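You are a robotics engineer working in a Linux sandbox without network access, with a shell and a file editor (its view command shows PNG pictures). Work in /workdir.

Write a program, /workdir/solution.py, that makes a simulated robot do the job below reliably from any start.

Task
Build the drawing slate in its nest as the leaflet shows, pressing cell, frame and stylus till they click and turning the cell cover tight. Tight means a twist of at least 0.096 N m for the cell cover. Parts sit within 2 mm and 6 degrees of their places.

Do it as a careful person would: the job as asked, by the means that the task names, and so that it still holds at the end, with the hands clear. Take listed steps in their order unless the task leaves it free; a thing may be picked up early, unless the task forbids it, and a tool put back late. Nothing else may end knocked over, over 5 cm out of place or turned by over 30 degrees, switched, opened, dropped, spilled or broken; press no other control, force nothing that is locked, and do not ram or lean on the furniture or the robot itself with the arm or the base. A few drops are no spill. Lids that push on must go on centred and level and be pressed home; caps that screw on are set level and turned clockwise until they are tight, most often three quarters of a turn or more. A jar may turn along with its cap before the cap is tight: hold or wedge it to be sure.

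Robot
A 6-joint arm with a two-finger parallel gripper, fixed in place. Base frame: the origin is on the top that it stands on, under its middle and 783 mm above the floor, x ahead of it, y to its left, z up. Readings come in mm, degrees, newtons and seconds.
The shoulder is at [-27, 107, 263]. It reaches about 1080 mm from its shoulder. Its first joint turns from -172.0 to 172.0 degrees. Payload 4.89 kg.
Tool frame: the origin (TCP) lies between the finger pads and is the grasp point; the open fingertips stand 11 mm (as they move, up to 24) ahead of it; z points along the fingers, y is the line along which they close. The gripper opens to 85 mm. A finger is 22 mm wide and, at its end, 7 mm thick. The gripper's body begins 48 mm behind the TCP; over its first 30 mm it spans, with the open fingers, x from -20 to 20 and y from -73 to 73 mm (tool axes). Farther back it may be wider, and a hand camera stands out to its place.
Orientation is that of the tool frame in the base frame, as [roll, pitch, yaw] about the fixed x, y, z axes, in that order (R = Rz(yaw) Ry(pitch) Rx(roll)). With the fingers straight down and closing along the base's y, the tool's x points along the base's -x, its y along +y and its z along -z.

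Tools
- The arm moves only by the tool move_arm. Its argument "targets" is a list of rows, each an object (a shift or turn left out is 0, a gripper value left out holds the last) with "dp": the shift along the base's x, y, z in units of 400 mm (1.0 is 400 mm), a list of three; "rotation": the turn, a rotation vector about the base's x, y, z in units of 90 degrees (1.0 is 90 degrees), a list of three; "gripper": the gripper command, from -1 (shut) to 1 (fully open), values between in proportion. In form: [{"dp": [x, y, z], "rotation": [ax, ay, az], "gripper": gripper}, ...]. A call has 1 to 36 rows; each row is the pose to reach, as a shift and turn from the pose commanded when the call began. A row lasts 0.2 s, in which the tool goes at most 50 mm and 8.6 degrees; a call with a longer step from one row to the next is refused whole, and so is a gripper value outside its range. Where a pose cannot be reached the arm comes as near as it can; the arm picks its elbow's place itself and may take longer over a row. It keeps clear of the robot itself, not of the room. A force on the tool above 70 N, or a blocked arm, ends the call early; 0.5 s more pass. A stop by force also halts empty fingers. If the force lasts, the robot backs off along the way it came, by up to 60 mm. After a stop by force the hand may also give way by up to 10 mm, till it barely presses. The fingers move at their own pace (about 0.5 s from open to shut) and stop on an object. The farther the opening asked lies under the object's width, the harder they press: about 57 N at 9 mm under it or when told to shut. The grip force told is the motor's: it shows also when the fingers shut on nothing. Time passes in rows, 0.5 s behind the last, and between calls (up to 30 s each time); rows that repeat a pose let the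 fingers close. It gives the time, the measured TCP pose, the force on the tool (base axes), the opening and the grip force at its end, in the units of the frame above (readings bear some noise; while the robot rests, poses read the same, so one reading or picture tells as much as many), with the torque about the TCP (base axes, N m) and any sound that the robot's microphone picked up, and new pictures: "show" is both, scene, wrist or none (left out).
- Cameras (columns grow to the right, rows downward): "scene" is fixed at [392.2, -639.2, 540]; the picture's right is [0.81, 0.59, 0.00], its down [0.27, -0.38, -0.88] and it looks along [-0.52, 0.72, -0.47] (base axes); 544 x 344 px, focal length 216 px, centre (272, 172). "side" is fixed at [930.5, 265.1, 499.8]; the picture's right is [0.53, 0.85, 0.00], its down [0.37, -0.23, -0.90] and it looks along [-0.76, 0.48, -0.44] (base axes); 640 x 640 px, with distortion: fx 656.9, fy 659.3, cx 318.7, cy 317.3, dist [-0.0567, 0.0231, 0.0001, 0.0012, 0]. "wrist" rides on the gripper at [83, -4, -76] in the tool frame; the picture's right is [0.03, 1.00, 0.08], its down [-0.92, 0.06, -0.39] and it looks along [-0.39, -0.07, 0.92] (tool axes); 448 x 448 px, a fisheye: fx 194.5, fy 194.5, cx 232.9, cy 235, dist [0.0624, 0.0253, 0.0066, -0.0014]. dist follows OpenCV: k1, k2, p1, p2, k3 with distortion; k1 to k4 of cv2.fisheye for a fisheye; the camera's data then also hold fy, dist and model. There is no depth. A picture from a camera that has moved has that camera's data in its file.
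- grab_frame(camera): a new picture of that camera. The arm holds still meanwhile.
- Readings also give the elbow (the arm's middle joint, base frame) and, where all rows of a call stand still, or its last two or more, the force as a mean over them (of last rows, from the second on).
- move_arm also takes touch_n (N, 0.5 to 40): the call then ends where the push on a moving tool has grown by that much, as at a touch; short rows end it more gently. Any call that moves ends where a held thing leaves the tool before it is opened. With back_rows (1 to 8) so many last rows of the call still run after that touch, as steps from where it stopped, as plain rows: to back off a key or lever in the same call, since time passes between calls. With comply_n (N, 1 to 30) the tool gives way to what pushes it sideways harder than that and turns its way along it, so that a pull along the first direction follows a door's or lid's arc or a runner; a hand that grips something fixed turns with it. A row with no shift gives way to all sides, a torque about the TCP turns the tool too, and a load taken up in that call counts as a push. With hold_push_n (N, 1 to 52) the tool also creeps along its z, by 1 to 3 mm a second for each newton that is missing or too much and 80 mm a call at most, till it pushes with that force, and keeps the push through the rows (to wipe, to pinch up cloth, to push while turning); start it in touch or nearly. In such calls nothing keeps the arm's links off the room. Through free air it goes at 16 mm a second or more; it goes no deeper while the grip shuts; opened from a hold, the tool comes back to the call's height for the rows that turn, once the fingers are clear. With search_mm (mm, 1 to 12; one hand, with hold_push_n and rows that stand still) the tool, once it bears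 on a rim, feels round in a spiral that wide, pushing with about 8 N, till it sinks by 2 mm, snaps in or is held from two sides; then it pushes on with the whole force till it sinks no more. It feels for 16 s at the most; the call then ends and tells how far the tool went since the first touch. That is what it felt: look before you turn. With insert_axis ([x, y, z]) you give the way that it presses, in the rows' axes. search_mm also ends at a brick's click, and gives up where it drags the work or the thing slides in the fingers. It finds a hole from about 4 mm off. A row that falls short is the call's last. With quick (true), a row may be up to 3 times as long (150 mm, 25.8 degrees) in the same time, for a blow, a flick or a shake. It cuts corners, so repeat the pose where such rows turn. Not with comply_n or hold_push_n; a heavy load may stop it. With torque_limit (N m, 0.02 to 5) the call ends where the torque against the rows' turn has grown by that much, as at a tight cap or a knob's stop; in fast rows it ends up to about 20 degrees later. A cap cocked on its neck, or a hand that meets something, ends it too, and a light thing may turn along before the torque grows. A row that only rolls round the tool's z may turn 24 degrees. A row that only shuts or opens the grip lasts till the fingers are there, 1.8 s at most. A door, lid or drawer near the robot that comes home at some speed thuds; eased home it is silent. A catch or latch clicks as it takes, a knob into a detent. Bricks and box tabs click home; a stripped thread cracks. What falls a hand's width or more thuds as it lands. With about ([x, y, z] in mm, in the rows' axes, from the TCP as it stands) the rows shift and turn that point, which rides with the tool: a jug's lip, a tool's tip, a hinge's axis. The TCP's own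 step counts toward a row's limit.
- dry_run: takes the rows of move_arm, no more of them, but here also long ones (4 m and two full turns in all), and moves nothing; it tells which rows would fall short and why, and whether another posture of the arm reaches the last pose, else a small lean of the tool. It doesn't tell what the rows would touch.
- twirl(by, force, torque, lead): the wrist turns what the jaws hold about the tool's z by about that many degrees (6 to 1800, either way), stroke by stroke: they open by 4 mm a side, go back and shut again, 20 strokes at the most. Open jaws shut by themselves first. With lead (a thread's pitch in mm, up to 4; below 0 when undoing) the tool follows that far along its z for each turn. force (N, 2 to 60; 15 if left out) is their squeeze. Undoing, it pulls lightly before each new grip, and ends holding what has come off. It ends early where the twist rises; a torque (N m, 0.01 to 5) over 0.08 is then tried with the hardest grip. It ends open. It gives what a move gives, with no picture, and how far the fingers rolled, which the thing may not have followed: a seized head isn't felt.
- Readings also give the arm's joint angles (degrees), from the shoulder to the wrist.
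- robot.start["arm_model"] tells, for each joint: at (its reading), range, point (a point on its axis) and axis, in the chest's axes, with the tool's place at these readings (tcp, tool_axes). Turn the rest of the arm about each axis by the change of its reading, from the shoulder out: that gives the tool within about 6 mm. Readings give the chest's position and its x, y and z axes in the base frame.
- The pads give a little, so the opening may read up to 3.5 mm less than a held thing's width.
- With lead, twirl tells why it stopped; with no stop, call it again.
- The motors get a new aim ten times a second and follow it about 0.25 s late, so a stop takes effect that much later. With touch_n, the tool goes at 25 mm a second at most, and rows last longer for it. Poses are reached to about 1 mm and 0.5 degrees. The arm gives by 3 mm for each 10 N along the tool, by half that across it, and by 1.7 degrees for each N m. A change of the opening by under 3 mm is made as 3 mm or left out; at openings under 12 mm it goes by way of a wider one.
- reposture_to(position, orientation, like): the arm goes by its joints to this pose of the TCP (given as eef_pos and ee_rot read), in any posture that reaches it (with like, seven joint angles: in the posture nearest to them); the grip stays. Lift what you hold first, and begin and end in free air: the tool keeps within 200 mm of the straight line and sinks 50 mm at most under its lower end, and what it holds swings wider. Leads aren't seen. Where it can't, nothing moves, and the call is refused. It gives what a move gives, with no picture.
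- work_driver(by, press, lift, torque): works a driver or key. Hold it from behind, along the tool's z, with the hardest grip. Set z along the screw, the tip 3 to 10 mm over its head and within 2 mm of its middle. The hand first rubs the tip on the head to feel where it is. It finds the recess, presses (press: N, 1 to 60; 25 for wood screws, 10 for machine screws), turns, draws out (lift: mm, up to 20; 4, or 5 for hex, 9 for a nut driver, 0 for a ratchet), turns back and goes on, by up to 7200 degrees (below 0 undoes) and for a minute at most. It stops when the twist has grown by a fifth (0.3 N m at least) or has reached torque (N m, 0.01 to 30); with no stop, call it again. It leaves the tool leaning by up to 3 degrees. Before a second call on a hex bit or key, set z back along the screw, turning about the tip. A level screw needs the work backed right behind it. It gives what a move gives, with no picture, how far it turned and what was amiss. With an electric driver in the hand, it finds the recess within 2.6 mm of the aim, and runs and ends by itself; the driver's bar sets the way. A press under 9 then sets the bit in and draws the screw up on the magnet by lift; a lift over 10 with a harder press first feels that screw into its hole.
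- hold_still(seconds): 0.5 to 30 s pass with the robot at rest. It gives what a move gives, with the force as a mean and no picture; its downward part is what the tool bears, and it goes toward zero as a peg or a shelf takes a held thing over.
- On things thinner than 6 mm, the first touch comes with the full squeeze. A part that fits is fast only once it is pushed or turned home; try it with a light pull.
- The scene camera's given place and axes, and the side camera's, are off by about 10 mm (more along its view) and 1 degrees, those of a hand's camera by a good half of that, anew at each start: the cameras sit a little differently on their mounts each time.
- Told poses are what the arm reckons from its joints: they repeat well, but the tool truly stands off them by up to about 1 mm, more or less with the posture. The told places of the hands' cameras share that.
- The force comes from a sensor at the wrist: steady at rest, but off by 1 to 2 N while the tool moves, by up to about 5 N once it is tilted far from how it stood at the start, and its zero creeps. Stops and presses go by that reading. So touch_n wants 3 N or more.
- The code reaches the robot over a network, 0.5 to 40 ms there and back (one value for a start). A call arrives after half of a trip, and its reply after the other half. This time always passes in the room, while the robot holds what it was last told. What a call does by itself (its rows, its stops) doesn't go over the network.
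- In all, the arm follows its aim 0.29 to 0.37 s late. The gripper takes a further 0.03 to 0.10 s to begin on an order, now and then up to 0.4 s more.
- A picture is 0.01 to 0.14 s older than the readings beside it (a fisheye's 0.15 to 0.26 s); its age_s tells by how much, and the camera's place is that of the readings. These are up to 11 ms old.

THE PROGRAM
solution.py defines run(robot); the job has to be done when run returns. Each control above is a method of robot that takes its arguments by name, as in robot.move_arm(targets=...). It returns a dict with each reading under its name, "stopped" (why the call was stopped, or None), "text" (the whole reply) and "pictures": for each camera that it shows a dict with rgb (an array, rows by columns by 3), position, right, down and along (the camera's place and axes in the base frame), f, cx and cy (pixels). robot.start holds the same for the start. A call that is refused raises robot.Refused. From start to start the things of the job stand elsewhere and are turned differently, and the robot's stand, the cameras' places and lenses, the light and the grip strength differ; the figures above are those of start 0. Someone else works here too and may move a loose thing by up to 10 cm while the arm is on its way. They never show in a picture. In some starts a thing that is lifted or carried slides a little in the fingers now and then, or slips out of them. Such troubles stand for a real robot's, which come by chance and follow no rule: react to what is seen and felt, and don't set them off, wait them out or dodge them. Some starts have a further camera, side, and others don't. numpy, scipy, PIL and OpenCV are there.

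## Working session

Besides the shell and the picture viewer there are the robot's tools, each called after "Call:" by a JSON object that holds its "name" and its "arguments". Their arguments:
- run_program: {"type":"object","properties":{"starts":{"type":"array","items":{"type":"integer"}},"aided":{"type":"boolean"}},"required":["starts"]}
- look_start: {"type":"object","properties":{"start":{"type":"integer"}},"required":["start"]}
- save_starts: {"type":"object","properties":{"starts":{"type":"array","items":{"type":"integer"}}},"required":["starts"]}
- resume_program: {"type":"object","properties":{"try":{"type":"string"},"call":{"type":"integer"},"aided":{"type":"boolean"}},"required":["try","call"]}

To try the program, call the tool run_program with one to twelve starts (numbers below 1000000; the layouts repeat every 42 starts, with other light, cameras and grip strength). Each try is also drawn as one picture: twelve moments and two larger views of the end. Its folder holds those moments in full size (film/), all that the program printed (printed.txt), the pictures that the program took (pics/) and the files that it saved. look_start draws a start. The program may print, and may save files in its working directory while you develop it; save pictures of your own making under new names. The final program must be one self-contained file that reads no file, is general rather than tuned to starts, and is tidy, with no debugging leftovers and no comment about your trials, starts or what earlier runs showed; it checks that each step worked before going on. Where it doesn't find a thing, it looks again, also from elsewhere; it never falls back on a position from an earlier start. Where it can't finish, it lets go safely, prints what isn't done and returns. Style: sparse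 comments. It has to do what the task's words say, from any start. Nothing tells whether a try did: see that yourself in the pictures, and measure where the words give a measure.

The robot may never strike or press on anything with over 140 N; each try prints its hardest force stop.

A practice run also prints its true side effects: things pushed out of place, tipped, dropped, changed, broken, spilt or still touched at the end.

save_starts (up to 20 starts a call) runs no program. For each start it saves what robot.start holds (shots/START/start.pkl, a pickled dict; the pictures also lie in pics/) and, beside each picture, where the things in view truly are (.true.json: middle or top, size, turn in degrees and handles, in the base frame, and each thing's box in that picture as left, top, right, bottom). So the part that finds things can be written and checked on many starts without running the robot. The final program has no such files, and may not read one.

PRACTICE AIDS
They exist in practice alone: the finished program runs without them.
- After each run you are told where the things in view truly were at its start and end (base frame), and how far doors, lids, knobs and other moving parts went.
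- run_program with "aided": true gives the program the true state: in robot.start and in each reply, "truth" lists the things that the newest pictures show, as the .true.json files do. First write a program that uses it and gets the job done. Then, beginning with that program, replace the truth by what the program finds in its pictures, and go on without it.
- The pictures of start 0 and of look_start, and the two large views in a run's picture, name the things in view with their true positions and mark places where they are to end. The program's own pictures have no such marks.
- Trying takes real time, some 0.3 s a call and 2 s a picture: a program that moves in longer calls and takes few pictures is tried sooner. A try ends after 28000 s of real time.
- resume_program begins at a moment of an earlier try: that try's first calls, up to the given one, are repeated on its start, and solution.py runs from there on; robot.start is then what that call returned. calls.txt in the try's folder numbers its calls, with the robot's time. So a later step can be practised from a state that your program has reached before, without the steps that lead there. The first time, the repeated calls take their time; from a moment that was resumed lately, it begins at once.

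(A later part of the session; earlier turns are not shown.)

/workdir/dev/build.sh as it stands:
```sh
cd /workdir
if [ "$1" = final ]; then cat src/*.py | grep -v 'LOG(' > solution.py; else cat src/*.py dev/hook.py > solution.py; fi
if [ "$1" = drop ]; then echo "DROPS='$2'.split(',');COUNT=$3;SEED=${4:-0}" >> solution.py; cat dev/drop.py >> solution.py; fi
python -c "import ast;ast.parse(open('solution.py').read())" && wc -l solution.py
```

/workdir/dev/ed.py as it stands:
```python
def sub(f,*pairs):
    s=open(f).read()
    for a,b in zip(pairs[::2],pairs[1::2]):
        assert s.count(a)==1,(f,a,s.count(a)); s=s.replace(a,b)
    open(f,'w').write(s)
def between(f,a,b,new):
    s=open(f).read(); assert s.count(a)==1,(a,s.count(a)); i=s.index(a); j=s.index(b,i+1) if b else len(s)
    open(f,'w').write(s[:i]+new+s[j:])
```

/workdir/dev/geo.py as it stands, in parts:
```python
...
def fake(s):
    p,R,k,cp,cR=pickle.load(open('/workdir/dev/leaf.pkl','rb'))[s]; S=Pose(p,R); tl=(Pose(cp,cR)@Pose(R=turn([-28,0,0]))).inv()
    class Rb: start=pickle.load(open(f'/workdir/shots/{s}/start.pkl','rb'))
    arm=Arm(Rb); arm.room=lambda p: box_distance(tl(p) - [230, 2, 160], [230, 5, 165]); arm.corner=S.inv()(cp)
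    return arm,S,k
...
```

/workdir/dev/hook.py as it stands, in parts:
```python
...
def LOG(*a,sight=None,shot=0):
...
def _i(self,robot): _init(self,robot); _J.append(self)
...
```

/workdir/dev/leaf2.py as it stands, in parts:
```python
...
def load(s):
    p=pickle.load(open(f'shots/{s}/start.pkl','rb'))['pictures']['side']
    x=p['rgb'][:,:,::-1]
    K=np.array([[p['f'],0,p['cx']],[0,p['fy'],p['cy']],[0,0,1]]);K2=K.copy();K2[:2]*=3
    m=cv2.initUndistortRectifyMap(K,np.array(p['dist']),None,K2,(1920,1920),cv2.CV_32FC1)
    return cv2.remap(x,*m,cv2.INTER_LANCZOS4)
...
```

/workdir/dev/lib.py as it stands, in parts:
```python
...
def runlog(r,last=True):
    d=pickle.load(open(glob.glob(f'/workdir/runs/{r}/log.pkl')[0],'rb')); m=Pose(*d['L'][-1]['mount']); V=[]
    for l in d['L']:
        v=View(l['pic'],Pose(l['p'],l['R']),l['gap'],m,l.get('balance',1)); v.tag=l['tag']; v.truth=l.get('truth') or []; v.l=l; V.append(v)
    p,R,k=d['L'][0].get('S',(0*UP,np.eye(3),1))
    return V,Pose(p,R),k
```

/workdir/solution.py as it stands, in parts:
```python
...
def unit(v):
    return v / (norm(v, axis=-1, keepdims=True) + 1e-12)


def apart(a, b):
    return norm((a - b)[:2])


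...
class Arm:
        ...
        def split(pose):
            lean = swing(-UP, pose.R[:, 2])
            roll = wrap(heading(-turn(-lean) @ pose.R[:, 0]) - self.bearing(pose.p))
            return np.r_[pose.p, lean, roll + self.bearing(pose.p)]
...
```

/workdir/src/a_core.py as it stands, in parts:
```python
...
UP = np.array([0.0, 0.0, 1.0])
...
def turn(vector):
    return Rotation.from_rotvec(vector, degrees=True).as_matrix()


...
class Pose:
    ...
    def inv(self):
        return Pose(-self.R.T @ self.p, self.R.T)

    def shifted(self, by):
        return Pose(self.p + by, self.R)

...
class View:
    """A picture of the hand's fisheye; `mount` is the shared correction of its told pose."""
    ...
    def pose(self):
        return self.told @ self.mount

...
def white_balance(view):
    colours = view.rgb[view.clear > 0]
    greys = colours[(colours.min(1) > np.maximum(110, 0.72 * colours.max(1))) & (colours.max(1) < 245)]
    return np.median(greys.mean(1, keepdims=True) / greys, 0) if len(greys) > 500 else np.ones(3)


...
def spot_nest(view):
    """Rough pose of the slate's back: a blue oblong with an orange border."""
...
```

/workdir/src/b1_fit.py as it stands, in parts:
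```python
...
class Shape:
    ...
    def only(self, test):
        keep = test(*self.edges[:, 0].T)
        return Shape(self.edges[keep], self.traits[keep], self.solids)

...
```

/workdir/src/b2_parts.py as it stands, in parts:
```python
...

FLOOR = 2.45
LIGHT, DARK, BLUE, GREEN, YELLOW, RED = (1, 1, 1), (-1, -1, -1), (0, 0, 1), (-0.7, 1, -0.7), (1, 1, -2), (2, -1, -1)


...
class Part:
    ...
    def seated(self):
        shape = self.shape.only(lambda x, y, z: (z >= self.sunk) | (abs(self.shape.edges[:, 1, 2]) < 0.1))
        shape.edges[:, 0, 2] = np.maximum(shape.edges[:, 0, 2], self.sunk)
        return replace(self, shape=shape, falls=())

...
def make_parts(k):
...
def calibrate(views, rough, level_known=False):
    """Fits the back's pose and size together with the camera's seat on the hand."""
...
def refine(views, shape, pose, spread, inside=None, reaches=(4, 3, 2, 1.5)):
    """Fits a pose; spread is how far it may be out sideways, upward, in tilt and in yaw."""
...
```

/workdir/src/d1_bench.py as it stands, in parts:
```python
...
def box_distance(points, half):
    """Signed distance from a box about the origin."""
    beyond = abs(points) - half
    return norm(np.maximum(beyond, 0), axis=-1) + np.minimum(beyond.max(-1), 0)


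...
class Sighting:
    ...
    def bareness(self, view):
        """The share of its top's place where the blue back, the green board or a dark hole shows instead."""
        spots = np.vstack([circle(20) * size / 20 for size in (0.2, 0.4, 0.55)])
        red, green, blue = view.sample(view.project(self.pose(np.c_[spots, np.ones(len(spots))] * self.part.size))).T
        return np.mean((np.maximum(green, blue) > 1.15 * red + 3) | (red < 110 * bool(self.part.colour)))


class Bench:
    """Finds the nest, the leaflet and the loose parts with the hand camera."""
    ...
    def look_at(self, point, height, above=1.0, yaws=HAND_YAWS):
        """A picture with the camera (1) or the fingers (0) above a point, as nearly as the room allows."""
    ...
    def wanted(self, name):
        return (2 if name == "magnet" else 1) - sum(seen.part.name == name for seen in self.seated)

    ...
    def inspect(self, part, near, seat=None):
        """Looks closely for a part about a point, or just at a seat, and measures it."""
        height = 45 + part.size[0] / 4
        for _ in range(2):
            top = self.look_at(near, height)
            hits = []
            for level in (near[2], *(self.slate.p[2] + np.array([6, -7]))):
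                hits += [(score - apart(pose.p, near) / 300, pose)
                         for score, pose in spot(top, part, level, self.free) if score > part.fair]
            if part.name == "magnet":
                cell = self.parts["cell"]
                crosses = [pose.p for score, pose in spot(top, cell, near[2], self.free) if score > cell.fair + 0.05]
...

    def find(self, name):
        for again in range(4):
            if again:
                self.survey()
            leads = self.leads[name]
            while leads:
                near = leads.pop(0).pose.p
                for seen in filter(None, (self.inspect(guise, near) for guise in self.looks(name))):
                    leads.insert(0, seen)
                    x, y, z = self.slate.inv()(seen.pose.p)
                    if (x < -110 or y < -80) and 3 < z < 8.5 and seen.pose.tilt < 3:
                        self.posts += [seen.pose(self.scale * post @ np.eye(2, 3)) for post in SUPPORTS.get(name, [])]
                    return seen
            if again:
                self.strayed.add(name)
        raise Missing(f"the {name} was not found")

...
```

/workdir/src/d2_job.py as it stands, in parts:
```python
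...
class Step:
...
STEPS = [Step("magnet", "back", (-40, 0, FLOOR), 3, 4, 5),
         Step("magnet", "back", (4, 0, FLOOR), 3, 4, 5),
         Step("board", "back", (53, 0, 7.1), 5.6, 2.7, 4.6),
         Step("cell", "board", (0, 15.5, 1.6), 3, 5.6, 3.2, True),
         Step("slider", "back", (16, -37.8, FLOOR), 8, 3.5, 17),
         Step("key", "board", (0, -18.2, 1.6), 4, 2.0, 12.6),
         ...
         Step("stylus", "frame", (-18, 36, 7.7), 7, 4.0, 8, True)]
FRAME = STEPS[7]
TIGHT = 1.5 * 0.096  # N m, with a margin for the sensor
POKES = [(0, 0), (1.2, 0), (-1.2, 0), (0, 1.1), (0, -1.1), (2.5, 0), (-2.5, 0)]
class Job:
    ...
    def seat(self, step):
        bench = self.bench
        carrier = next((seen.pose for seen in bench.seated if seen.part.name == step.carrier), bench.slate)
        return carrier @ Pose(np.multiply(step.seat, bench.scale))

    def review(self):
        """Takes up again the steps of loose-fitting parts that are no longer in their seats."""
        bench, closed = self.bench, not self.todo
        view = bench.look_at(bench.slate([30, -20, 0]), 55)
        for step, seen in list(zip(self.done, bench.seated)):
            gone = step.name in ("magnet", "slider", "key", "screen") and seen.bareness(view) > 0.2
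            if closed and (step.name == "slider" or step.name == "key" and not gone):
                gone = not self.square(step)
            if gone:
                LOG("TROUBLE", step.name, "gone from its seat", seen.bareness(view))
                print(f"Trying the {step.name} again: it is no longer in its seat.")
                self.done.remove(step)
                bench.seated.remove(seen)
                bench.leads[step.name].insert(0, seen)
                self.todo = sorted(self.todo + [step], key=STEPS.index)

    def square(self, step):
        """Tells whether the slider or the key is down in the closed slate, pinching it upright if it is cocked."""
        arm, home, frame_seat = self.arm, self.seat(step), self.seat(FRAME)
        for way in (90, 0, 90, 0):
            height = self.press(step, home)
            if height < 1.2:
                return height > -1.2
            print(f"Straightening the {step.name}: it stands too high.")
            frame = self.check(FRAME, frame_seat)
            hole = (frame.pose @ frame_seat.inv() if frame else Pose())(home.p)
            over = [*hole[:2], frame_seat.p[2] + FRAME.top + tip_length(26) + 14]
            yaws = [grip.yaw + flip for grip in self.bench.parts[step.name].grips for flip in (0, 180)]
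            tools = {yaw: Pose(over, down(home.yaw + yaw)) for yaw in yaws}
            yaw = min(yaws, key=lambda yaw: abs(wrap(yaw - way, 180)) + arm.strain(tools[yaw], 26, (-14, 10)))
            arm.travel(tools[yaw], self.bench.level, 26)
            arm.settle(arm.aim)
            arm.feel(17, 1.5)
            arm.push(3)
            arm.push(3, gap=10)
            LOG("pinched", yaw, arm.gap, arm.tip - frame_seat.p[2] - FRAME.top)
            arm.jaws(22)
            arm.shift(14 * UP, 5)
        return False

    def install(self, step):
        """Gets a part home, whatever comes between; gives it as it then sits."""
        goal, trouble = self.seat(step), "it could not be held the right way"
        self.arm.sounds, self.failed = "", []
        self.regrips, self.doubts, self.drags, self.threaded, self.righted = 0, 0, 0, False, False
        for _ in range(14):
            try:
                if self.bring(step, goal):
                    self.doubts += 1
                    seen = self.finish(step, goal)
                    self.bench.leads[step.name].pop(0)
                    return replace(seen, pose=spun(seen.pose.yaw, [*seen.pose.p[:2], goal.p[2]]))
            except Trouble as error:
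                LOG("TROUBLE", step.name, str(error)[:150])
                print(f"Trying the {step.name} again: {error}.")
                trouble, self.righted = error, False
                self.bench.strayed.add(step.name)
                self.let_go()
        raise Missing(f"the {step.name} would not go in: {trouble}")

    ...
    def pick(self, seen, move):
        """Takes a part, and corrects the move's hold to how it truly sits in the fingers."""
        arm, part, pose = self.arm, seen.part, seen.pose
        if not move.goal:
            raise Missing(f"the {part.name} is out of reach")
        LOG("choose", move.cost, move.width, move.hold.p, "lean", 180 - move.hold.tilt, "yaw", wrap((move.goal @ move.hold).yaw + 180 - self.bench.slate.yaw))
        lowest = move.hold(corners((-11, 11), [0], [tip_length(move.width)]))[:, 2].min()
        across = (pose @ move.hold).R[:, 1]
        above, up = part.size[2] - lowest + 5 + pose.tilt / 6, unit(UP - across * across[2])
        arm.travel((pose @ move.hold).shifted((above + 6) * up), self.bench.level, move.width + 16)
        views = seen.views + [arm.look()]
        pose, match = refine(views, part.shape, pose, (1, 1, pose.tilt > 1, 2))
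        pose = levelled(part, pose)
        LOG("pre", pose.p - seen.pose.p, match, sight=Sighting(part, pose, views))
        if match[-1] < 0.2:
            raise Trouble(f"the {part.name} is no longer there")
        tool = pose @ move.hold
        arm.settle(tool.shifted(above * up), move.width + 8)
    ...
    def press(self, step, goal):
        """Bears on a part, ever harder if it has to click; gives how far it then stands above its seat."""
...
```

```bash
cd /workdir && sed -n 105,125p src/a_core.py && cat > dev/mksquare.py <<'EOF'
from geo import *
import json,base64
arm,S,k=fake(34); p,R,k,cp,cR=pickle.load(open('dev/leaf.pkl','rb'))[34]
c=arm.robot.start['pictures']['wrist']; lens=arm.pose.inv()@Pose(c['position'],np.c_[c['right'],c['down'],c['along']])
F=sorted(glob.glob('runs/089_start8434/pics/*wrist.png'),key=lambda f:int(f.split('/')[-1].split('_')[0]))[2:9]
m=Pose(); V=[]; bal=1.0
for f in F:
    j=json.load(open(f[:-3]+'json')); j['rgb']=cv2.imread(f)[:,:,::-1]
    V.append(View(j,Pose(j['position'],np.c_[j['right'],j['down'],j['along']])@lens.inv(),85,m,bal))
    if len(V)==1: bal=white_balance(V[0])
s,kk,q=calibrate(V[:4],spot_nest(V[0])); s,kk,q=calibrate(V,s); print(s.p,s.yaw,kk,q,m.p,'| layout',S.p,S.yaw,k)
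rise=S.p[2]-s.p[2]
if abs(rise)<2.5:
    s=s.shifted(rise*UP); m.p=m.p+rise*V[0].told.R[2]; s,kk,q=calibrate(V,s,level_known=True); print(s.p,kk,q)
X=dict(S=(s.p,s.R,kk),mount=(m.p,m.R),balance=bal,model=arm.robot.start['arm_model'],leaf=(cp,cR))
open('dev/square_tail.py','w').write('''
import base64
_X=pickle.loads(base64.b64decode(%r))
def _ri(self,robot):
    robot.start=dict(robot.r.start,pictures=robot.grab_frame(camera='wrist')['pictures'],arm_model=_X['model'],truth=[1]); _i(self,robot)
    self.done,self.todo=self.todo,[]
Job.__init__=_ri
def _build(job):
    b=job.bench=Bench.__new__(Bench); arm=b.arm=job.arm; b.slate=Pose(*_X['S'][:2]); b.scale=_X['S'][2]; b.parts=make_parts(b.scale); b.posts=[]; b.surveys=1
    b.to_leaflet=(Pose(*_X['leaf'])@Pose(R=turn([-28,0,0]))).inv()
    arm.room=lambda p: box_distance(b.to_leaflet(p) - [230, 2, 160], [230, 5, 165]); arm.exits=b.exits; arm.mount=Pose(*_X['mount']); arm.balance=_X['balance']
    b.leads={n:[] for n in b.parts}; b.seated=[]; b.strayed=set(); job.threaded=False
    for st in STEPS: b.seated.append(Sighting(b.parts[st.name],job.seat(st),[0]))
    job.review()
Job.build=_build
'''%base64.b64encode(pickle.dumps(X)))
EOF
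python dev/mksquare.py && sh dev/build.sh && cat dev/square_tail.py >> solution.py && python -c "import solution"
```

```text
class View:
    """A picture of the hand's fisheye; `mount` is the shared correction of its told pose."""

    def __init__(self, picture, tool, gap, mount, balance=1.0):
        u, _, v = np.linalg.svd(np.array([picture["right"], picture["down"], picture["along"]], float).T)
        self.told = Pose(picture["position"], u @ v)
        self.tool, self.gap, self.mount = tool, gap, mount
        self.rgb = np.float32(np.asarray(picture["rgb"]) * balance)
        self.focal = np.array([picture["f"], picture.get("fy", picture["f"])])
        self.centre = np.array([picture["cx"], picture["cy"]])
        self.angles = np.linspace(0, 1.6, 400)
        self.radii = self.angles * np.polyval(np.r_[np.asarray(picture["dist"])[::-1], 1], self.angles ** 2)
        self.clear = self._clear_mask()

    @property
    def pose(self):
        return self.told @ self.mount

    def project(self, points, pose=None):
        q = (pose or self.pose).inv()(points)
        r = np.hypot(q[..., 0], q[..., 1]) + 1e-9
[ 663.77 -435.5     3.44] -40.563647488964044 0.9899405524480702 0.30435386080356147 [ 4.79  4.49 -8.13] | layout [ 663.96 -435.93    1.57] -40.19118203579637 0.9896279118782537
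[ 663.77 -435.5     1.57] 0.990093097449175 0.3024604122355335
1820 solution.py
```

Call:
{"name": "resume_program", "arguments": {"try": "089_start8434", "call": 684, "aided": true}}

```text
start 8434: the program ran to its end; ended at 1433 s after 110 calls; force stops 0; side effects: none; picture: runs/098_start8434/film.png
truly, at the start (base frame, mm): round magnet middle [517.0, -534.0, 10.0], turned -46.0 degrees; round magnet middle [584.0, -596.0, 10.0], turned 137.0 degrees; slate circuit board middle [430.0, -347.0, 10.0], turned 138.0 degrees; erase key middle [675.0, -543.0, 0.0], turned -175.0 degrees; lock slider middle [520.0, -560.0, 9.0], turned 175.0 degrees; screen panel middle [345.0, -274.0, 10.0], turned 155.0 degrees; coin cell middle [658.0, -655.0, 9.0], turned 142.0 degrees; slate frame middle [426.0, -134.0, 7.0], turned -116.0 degrees; cell cover middle [542.0, -473.0, 1.0], turned -172.0 degrees; stylus middle [609.0, -231.0, -2.0], turned 150.0 degrees; slate parts board middle [404.0, -278.0, 3.0], turned -42.0 degrees
truly, at the end (base frame, mm): erase key middle [693.0, -485.0, 17.0], turned 29.0 degrees; lock slider middle [652.0, -475.0, 16.0], turned 139.0 degrees; screen panel middle [651.0, -425.0, 13.0], turned 139.0 degrees; slate frame middle [664.0, -436.0, 18.0], turned -41.0 degrees; cell cover middle [714.0, -459.0, 22.0], turned -143.0 degrees; stylus middle [674.0, -397.0, 23.0], turned -41.0 degrees; slate back middle [664.0, -436.0, 8.0], turned -41.0 degrees; small parts board middle [605.0, -612.0, 1.0], turned -41.0 degrees; slate leaflet middle [926.0, -636.0, 126.0], turned -42.0 degrees; slate parts board middle [403.0, -278.0, 3.0], turned -42.0 degrees; battery middle [974.0, -302.0, 4.0],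 turned 134.0 degrees; front shell middle [950.0, -264.0, 4.0], turned -48.0 degrees; battery middle [705.0, -112.0, 4.0], turned 143.0 degrees; toy handle number three middle [982.0, -294.0, 0.0], turned 134.0 degrees; toy handle number two middle [712.0, -103.0, 0.0], turned 143.0 degrees; battery lead middle [985.0, -264.0, 10.0]
Straightening the slider: it stands too high.
Straightening the slider: it stands too high.
Straightening the slider: it stands too high.
Straightening the slider: it stands too high.
Trying the slider again: it is no longer in its seat.
troubles 1
```

```bash
cd /workdir; cut -c1-150 runs/098_start8434/log.txt | grep -v -E "CHECK| press " && python - <<'EOF'
import pickle
d=pickle.load(open('/workdir/runs/098_start8434/log.pkl','rb'))
for i,l in enumerate(d['L']): print(i,[(t['centre'],t['tilt'],t['yaw']) for t in l['truth'] or [] if t['name']=='lock slider'])
for c in d['C'][8:26]: print(c['time'],c['eef_pos'],c['ee_rot'][2],c['ft_force'],c['finger_gap'],c['opt'],(c['stopped'] or '')[:30])
EOF
```

```text
 1251 #0 HEIGHT slider 4.48 
 1262 #3 inspect frame [ 0.38 0.59 10.08] -0.04 0.35 [0.45 0.35 0.38] False | err [0.38 0.66 0.18] 0.40 tilt 0
 1285 #3 pinched 270 14.30 0.62
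 1299 #3 HEIGHT slider 4.58 
 1311 #6 inspect frame [ 0.37 0.55 10. ] 0.13 0.59 [0.5 0.41 0.34] False | err [0.32 0.62 0.1 ] -0.44 tilt 0
 1330 #6 pinched 0 9.90 -0.52
 1343 #6 HEIGHT slider 4.50 
 1355 #9 inspect frame [ 0.48 0.65 10.09] 0.02 0.99 [0.48 0.42 0.42] False | err [0.57 0.77 0.2 ] 0.45 tilt 0
 1376 #9 pinched 270 14.80 0.51
 1391 #9 HEIGHT slider 4.60 
 1403 #12 inspect frame [ 0.15 0.29 10.09] 0.39 0.30 [0.5 0.36 0.36] False | err [-0. 0.61 0.19] -0.17 tilt 0
 1414 #12 pinched 0 9.90 -0.48
 1417 #12 TROUBLE slider gone from its seat 0.00
 1427 #12 HEIGHT key -0.67 
0 [([653.0, -475.0, 16.0], 27, 139.0)]
1 [([653.0, -475.0, 16.0], 27, 140.0)]
2 [([653.0, -475.0, 16.0], 27, 140.0)]
3 [([653.0, -475.0, 16.0], 27, 140.0)]
4 [([652.0, -475.0, 16.0], 26, 140.0)]
5 [([652.0, -475.0, 16.0], 26, 140.0)]
6 [([652.0, -475.0, 16.0], 26, 140.0)]
7 [([653.0, -475.0, 16.0], 27, 139.0)]
8 [([653.0, -475.0, 16.0], 27, 139.0)]
9 [([653.0, -475.0, 16.0], 27, 139.0)]
10 [([652.0, -475.0, 16.0], 26, 140.0)]
11 [([652.0, -475.0, 16.0], 26, 140.0)]
12 [([652.0, -475.0, 16.0], 26, 140.0)]
13 [([652.0, -475.0, 16.0], 27, 139.0)]
1252.9 [650.8, -474.5, 61.4] 129.2 [0.3, -0.8, 0.4] 0.0 {} 
1256.1 [657.5, -515.3, 83.7] 89.0 [0.0, 0.2, 1.0] 85.3 {} 
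1258.2 [664.0, -435.1, 84.1] 89.0 [0.4, -1.2, 1.3] 85.3 {} 
1262.2 [664.1, -435.2, 84.0] 164.0 [0.3, -0.7, 1.1] 85.3 {} 
1267.4 [652.5, -473.4, 55.8] 49.7 [0.7, -0.5, 0.5] 26.0 {} 
1269.1 [652.4, -473.5, 55.8] 49.8 [0.8, -0.9, 0.9] 26.0 {} 
1270.8 [652.3, -473.5, 55.5] 49.8 [0.0, -0.9, 0.8] 26.0 {} 
1272.4 [652.3, -473.5, 55.4] 49.8 [-0.5, -0.6, 1.6] 26.0 {} 
1274.1 [652.1, -473.5, 55.5] 49.8 [-0.1, -0.4, 1.3] 26.0 {} 
1275.7 [652.1, -473.5, 56.2] 49.8 [-0.3, -0.2, 1.1] 26.0 {} 
1277.4 [652.2, -473.6, 55.3] 49.8 [-0.2, -0.7, 0.7] 26.0 {} 
1280.5 [652.1, -473.8, 41.3] 49.8 [0.6, 0.3, 2.5] 26.0 {'touch_n': 3.5} stopped in row 12: the force o
1282.4 [652.1, -473.8, 41.1] 49.8 [0.1, 0.7, 4.2] 26.0 {'hold_push_n': 3} 
1284.6 [651.6, -473.4, 42.8] 49.8 [-1.5, 1.7, 3.1] 14.3 {'hold_push_n': 3} 
1286.1 [652.7, -473.8, 42.5] 49.8 [0.1, -0.1, 0.7] 22.4 {} 
1287.3 [652.5, -473.5, 56.2] 49.8 [-0.1, -0.3, 0.8] 22.4 {} 
1288.6 [652.4, -473.5, 62.2] 49.8 [0.0, -0.1, 0.6] 22.4 {} 
1292.5 [651.9, -473.8, 53.7] 129.4 [-0.3, -0.4, 1.2] 0.0 {} 
```

```bash
cd /workdir && grep -n -A12 "^def levelled" src/b3_spot.py && grep -n -A6 "def only" src/b1_fit.py && cat > dev/t.py <<'EOF'
from geo import *
import json
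V,S,k=runlog('098_start8434'); m=V[0].mount; bal=V[0].l['balance']; lens=V[0].tool.inv()@V[0].told
def load(n):
    f=f'runs/089_start8434/pics/{n}_wrist.png'; j=json.load(open(f[:-3]+'json')); j['rgb']=cv2.imread(f)[:,:,::-1]
    return View(j,Pose(j['position'],np.c_[j['right'],j['down'],j['along']])@lens.inv(),85,m,bal)
part=make_parts(k)['slider']; home=S@Pose(np.array([16,-37.8,FLOOR])*k)
for ns in ([420,732],[571,602],[609,646],[643,593],[730,732],[567,730],[565,609],[552,600],[580,571,602],[391,393],[377,396]):
    W=[load(n) for n in ns]; out=[]
    for lean in (-27,0,27):
        pose=home@Pose(12.8*UP,turn([0,lean,0]))@Pose((-10 if lean else -12.8)*UP)
        shape=part.shape.only(lambda x,y,z: pose(np.c_[x,y,z])[:,2]>home.p[2]+14)
        q,match=refine(W,shape,pose,(1.5,1,3,2),is_red)
        out.append(f"{lean}: {match.mean():.2f} c{home.inv()(q(8.5*k*UP)).round(1)} t{q.tilt:.0f}")
    print(ns,' | '.join(out))
print(home.inv()([652.6,-475,16]))
EOF
PYTHONPATH=dev python dev/t.py
```

```text
59:def levelled(part, pose):
60-    """The same pose, but with no roll about the stylus's own axis."""
61-    if part.name != "stylus":
62-        return pose
63-    side = unit(np.cross(UP, pose.R[:, 0]))
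64-    R = np.array([pose.R[:, 0], side, np.cross(pose.R[:, 0], side)]).T
65-    return Pose(pose(UP * part.size[2] / 2) - R[:, 2] * part.size[2] / 2, R)
66-
67-
68-def polish(views, part, pose):
69-    """Fits a part from close by; a tilt is taken only where it plainly fits better."""
70-    flat, flat_found = refine(views, part.shape, pose, (1.5, 1.5, 0, 4))
71-    free, free_found = refine(views, part.shape, pose, (1.5, 1.5, 6, 4))
13:    def only(self, test):
14-        keep = test(*self.edges[:, 0].T)
15-        return Shape(self.edges[keep], self.traits[keep], self.solids)
16-
17-    def __add__(self, other):
18-        return Shape(np.r_[self.edges, other.edges], np.r_[self.traits, other.traits], self.solids + other.solids)
19-Traceback (most recent call last):
  File "/workdir/dev/t.py", line 1, in <module>
    from geo import *
  File "/workdir/dev/geo.py", line 2, in <module>
    from lib import *
  File "/workdir/dev/lib.py", line 3, in <module>
    from mont import mont
  File "/workdir/dev/mont.py", line 1, in <module>
    import cv2,numpy as np,sys
ModuleNotFoundError: No module named 'cv2'
```

```bash
cd /workdir && python dev/t.py
```

```text
[420, 732] -27: 0.58 c[-0.1  0.8 10.2] t28 | 0: 0.52 c[-0.9  1.1  9. ] t2 | 27: 0.33 c[ 0.2  1.1 10.3] t28
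[571, 602] -27: 0.54 c[ 1.  -0.9 11.1] t28 | 0: 0.43 c[-0.7 -0.2  8.7] t1 | 27: 0.21 c[-2.3 -0.8  9.6] t27
[609, 646] -27: 0.64 c[ 0.7 -0.9 11. ] t28 | 0: 0.49 c[-0.4 -0.6  9.2] t2 | 27: 0.39 c[-2.2 -0.3  9.7] t26
[643, 593] -27: 0.61 c[ 1.4 -1.  11. ] t28 | 0: 0.36 c[-1.9 -1.   9.5] t3 | 27: 0.18 c[ 0.9 -0.8 10.6] t28
[730, 732] -27: 0.61 c[-0.   0.9 10.3] t30 | 0: 0.38 c[-0.8  1.1  8.8] t2 | 27: 0.21 c[ 1.2  0.6 11.4] t28
[567, 730] -27: 0.49 c[ 0.6 -0.7  9.2] t28 | 0: 0.38 c[-1.4 -0.9  7.5] t3 | 27: 0.24 c[ 0.5  0.1 10.3] t28
[565, 609] -27: 0.62 c[ 1.5  0.2 12.6] t27 | 0: 0.36 c[-1.2 -0.3  8.9] t1 | 27: 0.28 c[ 0.8 -0.1 10.9] t28
[552, 600] -27: 0.55 c[ 1.  -0.1 11.1] t28 | 0: 0.32 c[-1.1 -0.3  8.5] t2 | 27: 0.24 c[ 0.3 -0.2 10. ] t28
[580, 571, 602] -27: 0.57 c[ 1.1 -0.6 11.1] t28 | 0: 0.41 c[-0.7 -0.1  8.9] t1 | 27: 0.27 c[-2.8 -0.2 10.5] t26
[391, 393] -27: 0.49 c[ 0.7  0.8 10.3] t28 | 0: 0.68 c[-0.2  0.1  7.4] t1 | 27: 0.50 c[-2.1  0.4  9.3] t27
[377, 396] -27: 0.49 c[ 1.2 -0.2  9.8] t27 | 0: 0.70 c[ 0.2 -0.4  8.2] t1 | 27: 0.48 c[-1.8 -0.2 10.1] t26
[ 1.38  0.2  12.11]
```

```bash
cd /workdir && cat > dev/e.py <<'EOF'
from ed import *
f='src/d2_job.py'
between(f,'    def square(self, step):','    def install(self, step):','')
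sub(f,'FRAME = STEPS[7]\n','',
'''        """Takes up again the steps of loose-fitting parts that are no longer in their seats."""
''','''        """Takes up again the steps of loose-fitting parts that are not seen, or at the end felt, in their seats."""
''',
'''            if closed and (step.name == "slider" or step.name == "key" and not gone):
                gone = not self.square(step)
''','''            if closed and step.name in ("slider", "key") and not gone:
                gone = abs(self.press(step, seen.pose)) > 1.5
''',
'''        above, up = part.size[2] - lowest + 5 + pose.tilt / 6, unit(UP - across * across[2])
''','''        up = pose.R[:, 2] if part.name == "slider" and pose.tilt < 35 else UP
        above, up = part.size[2] - lowest + 5 + pose.tilt / 6, unit(up - across * (across @ up))
''',
'Step("slider", "back", (16, -37.8, FLOOR),','Step("slider", "back", SLIDER_SEAT,')
sub('src/b2_parts.py','FLOOR = 2.45\n','FLOOR = 2.45\nSLIDER_SEAT = (16, -37.8, FLOOR)\n')
sub('src/d1_bench.py','''        height = 45 + part.size[0] / 4
''','''        height, pocket = 45 + part.size[0] / 4, self.slate @ Pose(np.multiply(SLIDER_SEAT, self.scale))
        if part.name == "slider" and not self.wanted("frame") and apart(near, pocket.p) < 9:
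            return self.inspect_slot(part, pocket)
''',
'''    def find(self, name):
''','''    def inspect_slot(self, part, pocket):
        """Measures the slider by what shows of it above the frame, upright or cocked toward either end."""
        views, fits = [self.look_at(pocket.p, 48, above) for above in (1, 0)], []
        for lean in (0, -27, 27):
            pose = pocket @ Pose(12.8 * UP, turn([0, lean, 0])) @ Pose((-9.7 if lean else -12.8) * UP)
            shape = part.shape.only(lambda *at: pose(np.transpose(at))[:, 2] > pocket.p[2] + 14 * self.scale)
            pose, match = refine(views, shape, pose, (1.5, 0.7, 3, 2), part.colour)
            fits.append((match.mean(), Sighting(replace(part, shape=shape), pose, views)))
        match, seen = max(fits, key=lambda fit: fit[0])
        LOG("slot", np.array([fit[0] for fit in fits]), sight=seen)
        return seen if match > 0.35 and seen.bareness(views[0]) < 0.5 else None

    def find(self, name):
''')
EOF
python dev/e.py && sed -i 's/^    job.review()$/    job.review()\n    if job.todo: job.bench.seated.append(job.install(job.todo[0])); job.done.append(job.todo.pop(0)); job.review()/' dev/square_tail.py && sh dev/build.sh && cat dev/square_tail.py >> solution.py && python -c "import solution"
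```

```text
1811 solution.py
```

Call:
{"name": "resume_program", "arguments": {"try": "089_start8434", "call": 684, "aided": true}}

```text
start 8434: the program ran to its end; ended at 1384 s after 94 calls; force stops 0; side effects: none; picture: runs/099_start8434/film.png
truly, at the start (base frame, mm): round magnet middle [517.0, -534.0, 10.0], turned -46.0 degrees; round magnet middle [584.0, -596.0, 10.0], turned 137.0 degrees; slate circuit board middle [430.0, -347.0, 10.0], turned 138.0 degrees; erase key middle [675.0, -543.0, 0.0], turned -175.0 degrees; lock slider middle [520.0, -560.0, 9.0], turned 175.0 degrees; screen panel middle [345.0, -274.0, 10.0], turned 155.0 degrees; coin cell middle [658.0, -655.0, 9.0], turned 142.0 degrees; slate frame middle [426.0, -134.0, 7.0], turned -116.0 degrees; cell cover middle [542.0, -473.0, 1.0], turned -172.0 degrees; stylus middle [609.0, -231.0, -2.0], turned 150.0 degrees; slate parts board middle [404.0, -278.0, 3.0], turned -42.0 degrees
truly, at the end (base frame, mm): erase key middle [693.0, -484.0, 17.0], turned 32.0 degrees; lock slider middle [651.0, -475.0, 13.0], turned 138.0 degrees; screen panel middle [650.0, -425.0, 13.0], turned 139.0 degrees; slate frame middle [664.0, -437.0, 18.0], turned -41.0 degrees; cell cover middle [714.0, -459.0, 22.0], turned -143.0 degrees; stylus middle [674.0, -398.0, 23.0], turned -41.0 degrees; slate back middle [664.0, -437.0, 8.0], turned -41.0 degrees; small parts board middle [605.0, -612.0, 1.0], turned -41.0 degrees; slate leaflet middle [926.0, -636.0, 126.0], turned -42.0 degrees; slate parts board middle [403.0, -278.0, 3.0], turned -42.0 degrees; battery middle [974.0, -302.0, 4.0], turned 134.0 degrees; front shell middle [950.0, -264.0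, 4.0], turned -48.0 degrees; battery middle [705.0, -112.0, 4.0], turned 143.0 degrees; toy handle number three middle [982.0, -294.0, 0.0], turned 134.0 degrees; toy handle number two middle [712.0, -103.0, 0.0], turned 143.0 degrees; battery lead middle [985.0, -264.0, 10.0]
Trying the slider again: it is no longer in its seat.
Trying the slider again: the slider is off its seat.
troubles 2
```

```bash
cd /workdir && cut -c1-170 runs/099_start8434/log.txt | head -60
```

```text
 1249 #0 press slider 4.48
 1251 #0 HEIGHT slider 4.48 
 1252 #0 TROUBLE slider gone from its seat 0.00
 1258 #0 press key -0.91
 1260 #0 HEIGHT key -0.91 
 1267 #2 slot [0.53 0.5 0.29] | err [-1.55 1.72 -2.92] 1.27 tilt 27
 1267 #2 CHECK slider [-0.41 0.66 0.78] 0.84 1.52
 1272 #4 slot [0.42 0.47 0.25] | err [-0.06 0.28 -0.48] 1.88 tilt 27
 1272 #4 CHECK slider [5.25 0.58 4.12] 1.55 26.71
 1272 #4 TROUBLE slider the slider is off its seat
 1278 #6 slot [0.47 0.5 0.26] | err [-0.11 0.52 -0.12] 0.82 tilt 27
 1278 #6 CHECK slider [4.94 0.69 4.42] 0.48 25.91
 1278 #6 choose 101.14 6.93 [ 1.93 0. 35.09] lean 24.00 yaw 0.09
 1285 #7 pre [-0.39 0.47 0.01] [0.82 0.67 0.6 ] | err [-0.51 0.97 -0.11] 1.75 tilt 27
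 1295 #7 touched 1.09
 1299 #8 grip [-0.21 0. -1.57] 0.37 46.40 | hand [-9.04 -1.11 2.25] 1 tilt 26
 1303 #9 carried 0.37 | hand [-9.26 -1.33 1.76] 0 tilt 3
 1317 #10 poke 0 0 [ 1.84 0.16 -3.09] slid 0.00
 1324 #11 poke 1.20 0 [ 2.41 0.06 -2.95] slid 0.00
 1331 #12 poke -1.20 0 [ 0.4 -0.25 -3.62] slid 0.00
 1342 #14 slot [0.55 0.43 0.48] | err [ 0.63 0.17 -1.6 ] 2.20 tilt 0
 1342 #14 CHECK slider [ 0.51 -0.31 -0.9 ] 0.77 0.17
 1350 #14 press slider -0.52
 1352 #14 HEIGHT slider -0.62 
 1368 #15 press key -0.67
 1370 #15 HEIGHT key -0.67 
 1377 #15 press slider -0.62
 1379 #15 HEIGHT slider -0.52 
```

```bash
cd /workdir && cat > dev/e.py <<'EOF'
from ed import *
sub('src/d1_bench.py','[self.look_at(pocket.p, 48, above) for above in (1, 0)], []','[self.look_at(pocket.p, 48, 0, [yaw]) for yaw in (-90, 90, 0)], []')
EOF
python dev/e.py && sh dev/build.sh && cat dev/square_tail.py >> solution.py && python -c "import solution"
```

```text
1811 solution.py
```

Call:
{"name": "resume_program", "arguments": {"try": "089_start8434", "call": 684, "aided": true}}

```text
start 8434: the program ran to its end; ended at 1371 s after 74 calls; force stops 0; side effects: none; picture: runs/100_start8434/film.png
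truly, at the start (base frame, mm): round magnet middle [517.0, -534.0, 10.0], turned -46.0 degrees; round magnet middle [584.0, -596.0, 10.0], turned 137.0 degrees; slate circuit board middle [430.0, -347.0, 10.0], turned 138.0 degrees; erase key middle [675.0, -543.0, 0.0], turned -175.0 degrees; lock slider middle [520.0, -560.0, 9.0], turned 175.0 degrees; screen panel middle [345.0, -274.0, 10.0], turned 155.0 degrees; coin cell middle [658.0, -655.0, 9.0], turned 142.0 degrees; slate frame middle [426.0, -134.0, 7.0], turned -116.0 degrees; cell cover middle [542.0, -473.0, 1.0], turned -172.0 degrees; stylus middle [609.0, -231.0, -2.0], turned 150.0 degrees; slate parts board middle [404.0, -278.0, 3.0], turned -42.0 degrees
truly, at the end (base frame, mm): erase key middle [692.0, -483.0, 17.0], turned 31.0 degrees; lock slider middle [652.0, -474.0, 13.0], turned 139.0 degrees; screen panel middle [650.0, -424.0, 13.0], turned 140.0 degrees; slate frame middle [664.0, -435.0, 18.0], turned -41.0 degrees; cell cover middle [714.0, -458.0, 22.0], turned -143.0 degrees; stylus middle [674.0, -396.0, 23.0], turned -41.0 degrees; slate back middle [664.0, -435.0, 8.0], turned -41.0 degrees; small parts board middle [605.0, -612.0, 1.0], turned -41.0 degrees; slate leaflet middle [926.0, -636.0, 126.0], turned -42.0 degrees; slate parts board middle [403.0, -278.0, 3.0], turned -42.0 degrees; battery middle [974.0, -302.0, 4.0], turned 134.0 degrees; front shell middle [950.0, -264.0, 4.0], turned -48.0 degrees; battery middle [705.0, -112.0, 4.0], turned 143.0 degrees; toy handle number three middle [982.0, -294.0, 0.0], turned 134.0 degrees; toy handle number two middle [712.0, -103.0, 0.0], turned 143.0 degrees; battery lead middle [985.0, -264.0, 10.0]
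Trying the slider again: it is no longer in its seat.
troubles 1
```

```bash
cd /workdir && cut -c1-170 runs/100_start8434/log.txt | grep -v " press " | head -40
```

```text
 1251 #0 HEIGHT slider 4.68 
 1252 #0 TROUBLE slider gone from its seat 0.00
 1260 #0 HEIGHT key -0.57 
 1277 #3 slot [0.43 0.54 0.31] | err [ 0.24 0.35 -0.69] -0.42 tilt 27
 1277 #3 CHECK slider [5.62 0.76 4.01] -0.75 28.25
 1277 #3 choose 105.66 6.93 [10. 0. 33.32] lean 0.00 yaw 0.00
 1283 #4 pre [-0.71 0.41 0.26] [0.82 0.48 0.58 0.75] | err [-0.47 0.73 -0.41] 1.51 tilt 27
 1288 #4 touched 1.77
 1292 #5 grip [-0.29 0. -2.04] 0.37 45.80 | hand [10.02 -1.02 2.22] 1 tilt 26
 1296 #6 carried 0.37 | hand [10.31 -1.11 1.68] 0 tilt 4
 1309 #7 poke 0 0 [-0.04 0.03 -2.33] slid 4.50
 1329 #10 slot [0.49 0.21 0.34] | err [-0.71 0.75 -1.5 ] 1.41 tilt 0
 1329 #10 CHECK slider [-0.89 0.56 -0.8 ] 0.97 1.19
 1339 #10 HEIGHT slider -0.52 
 1356 #11 HEIGHT key -0.79 
 1365 #11 HEIGHT slider -0.54 
```

```bash
cd /workdir && cp -r src bak/src_101 && sh dev/build.sh
```

```text
1811 solution.py
```

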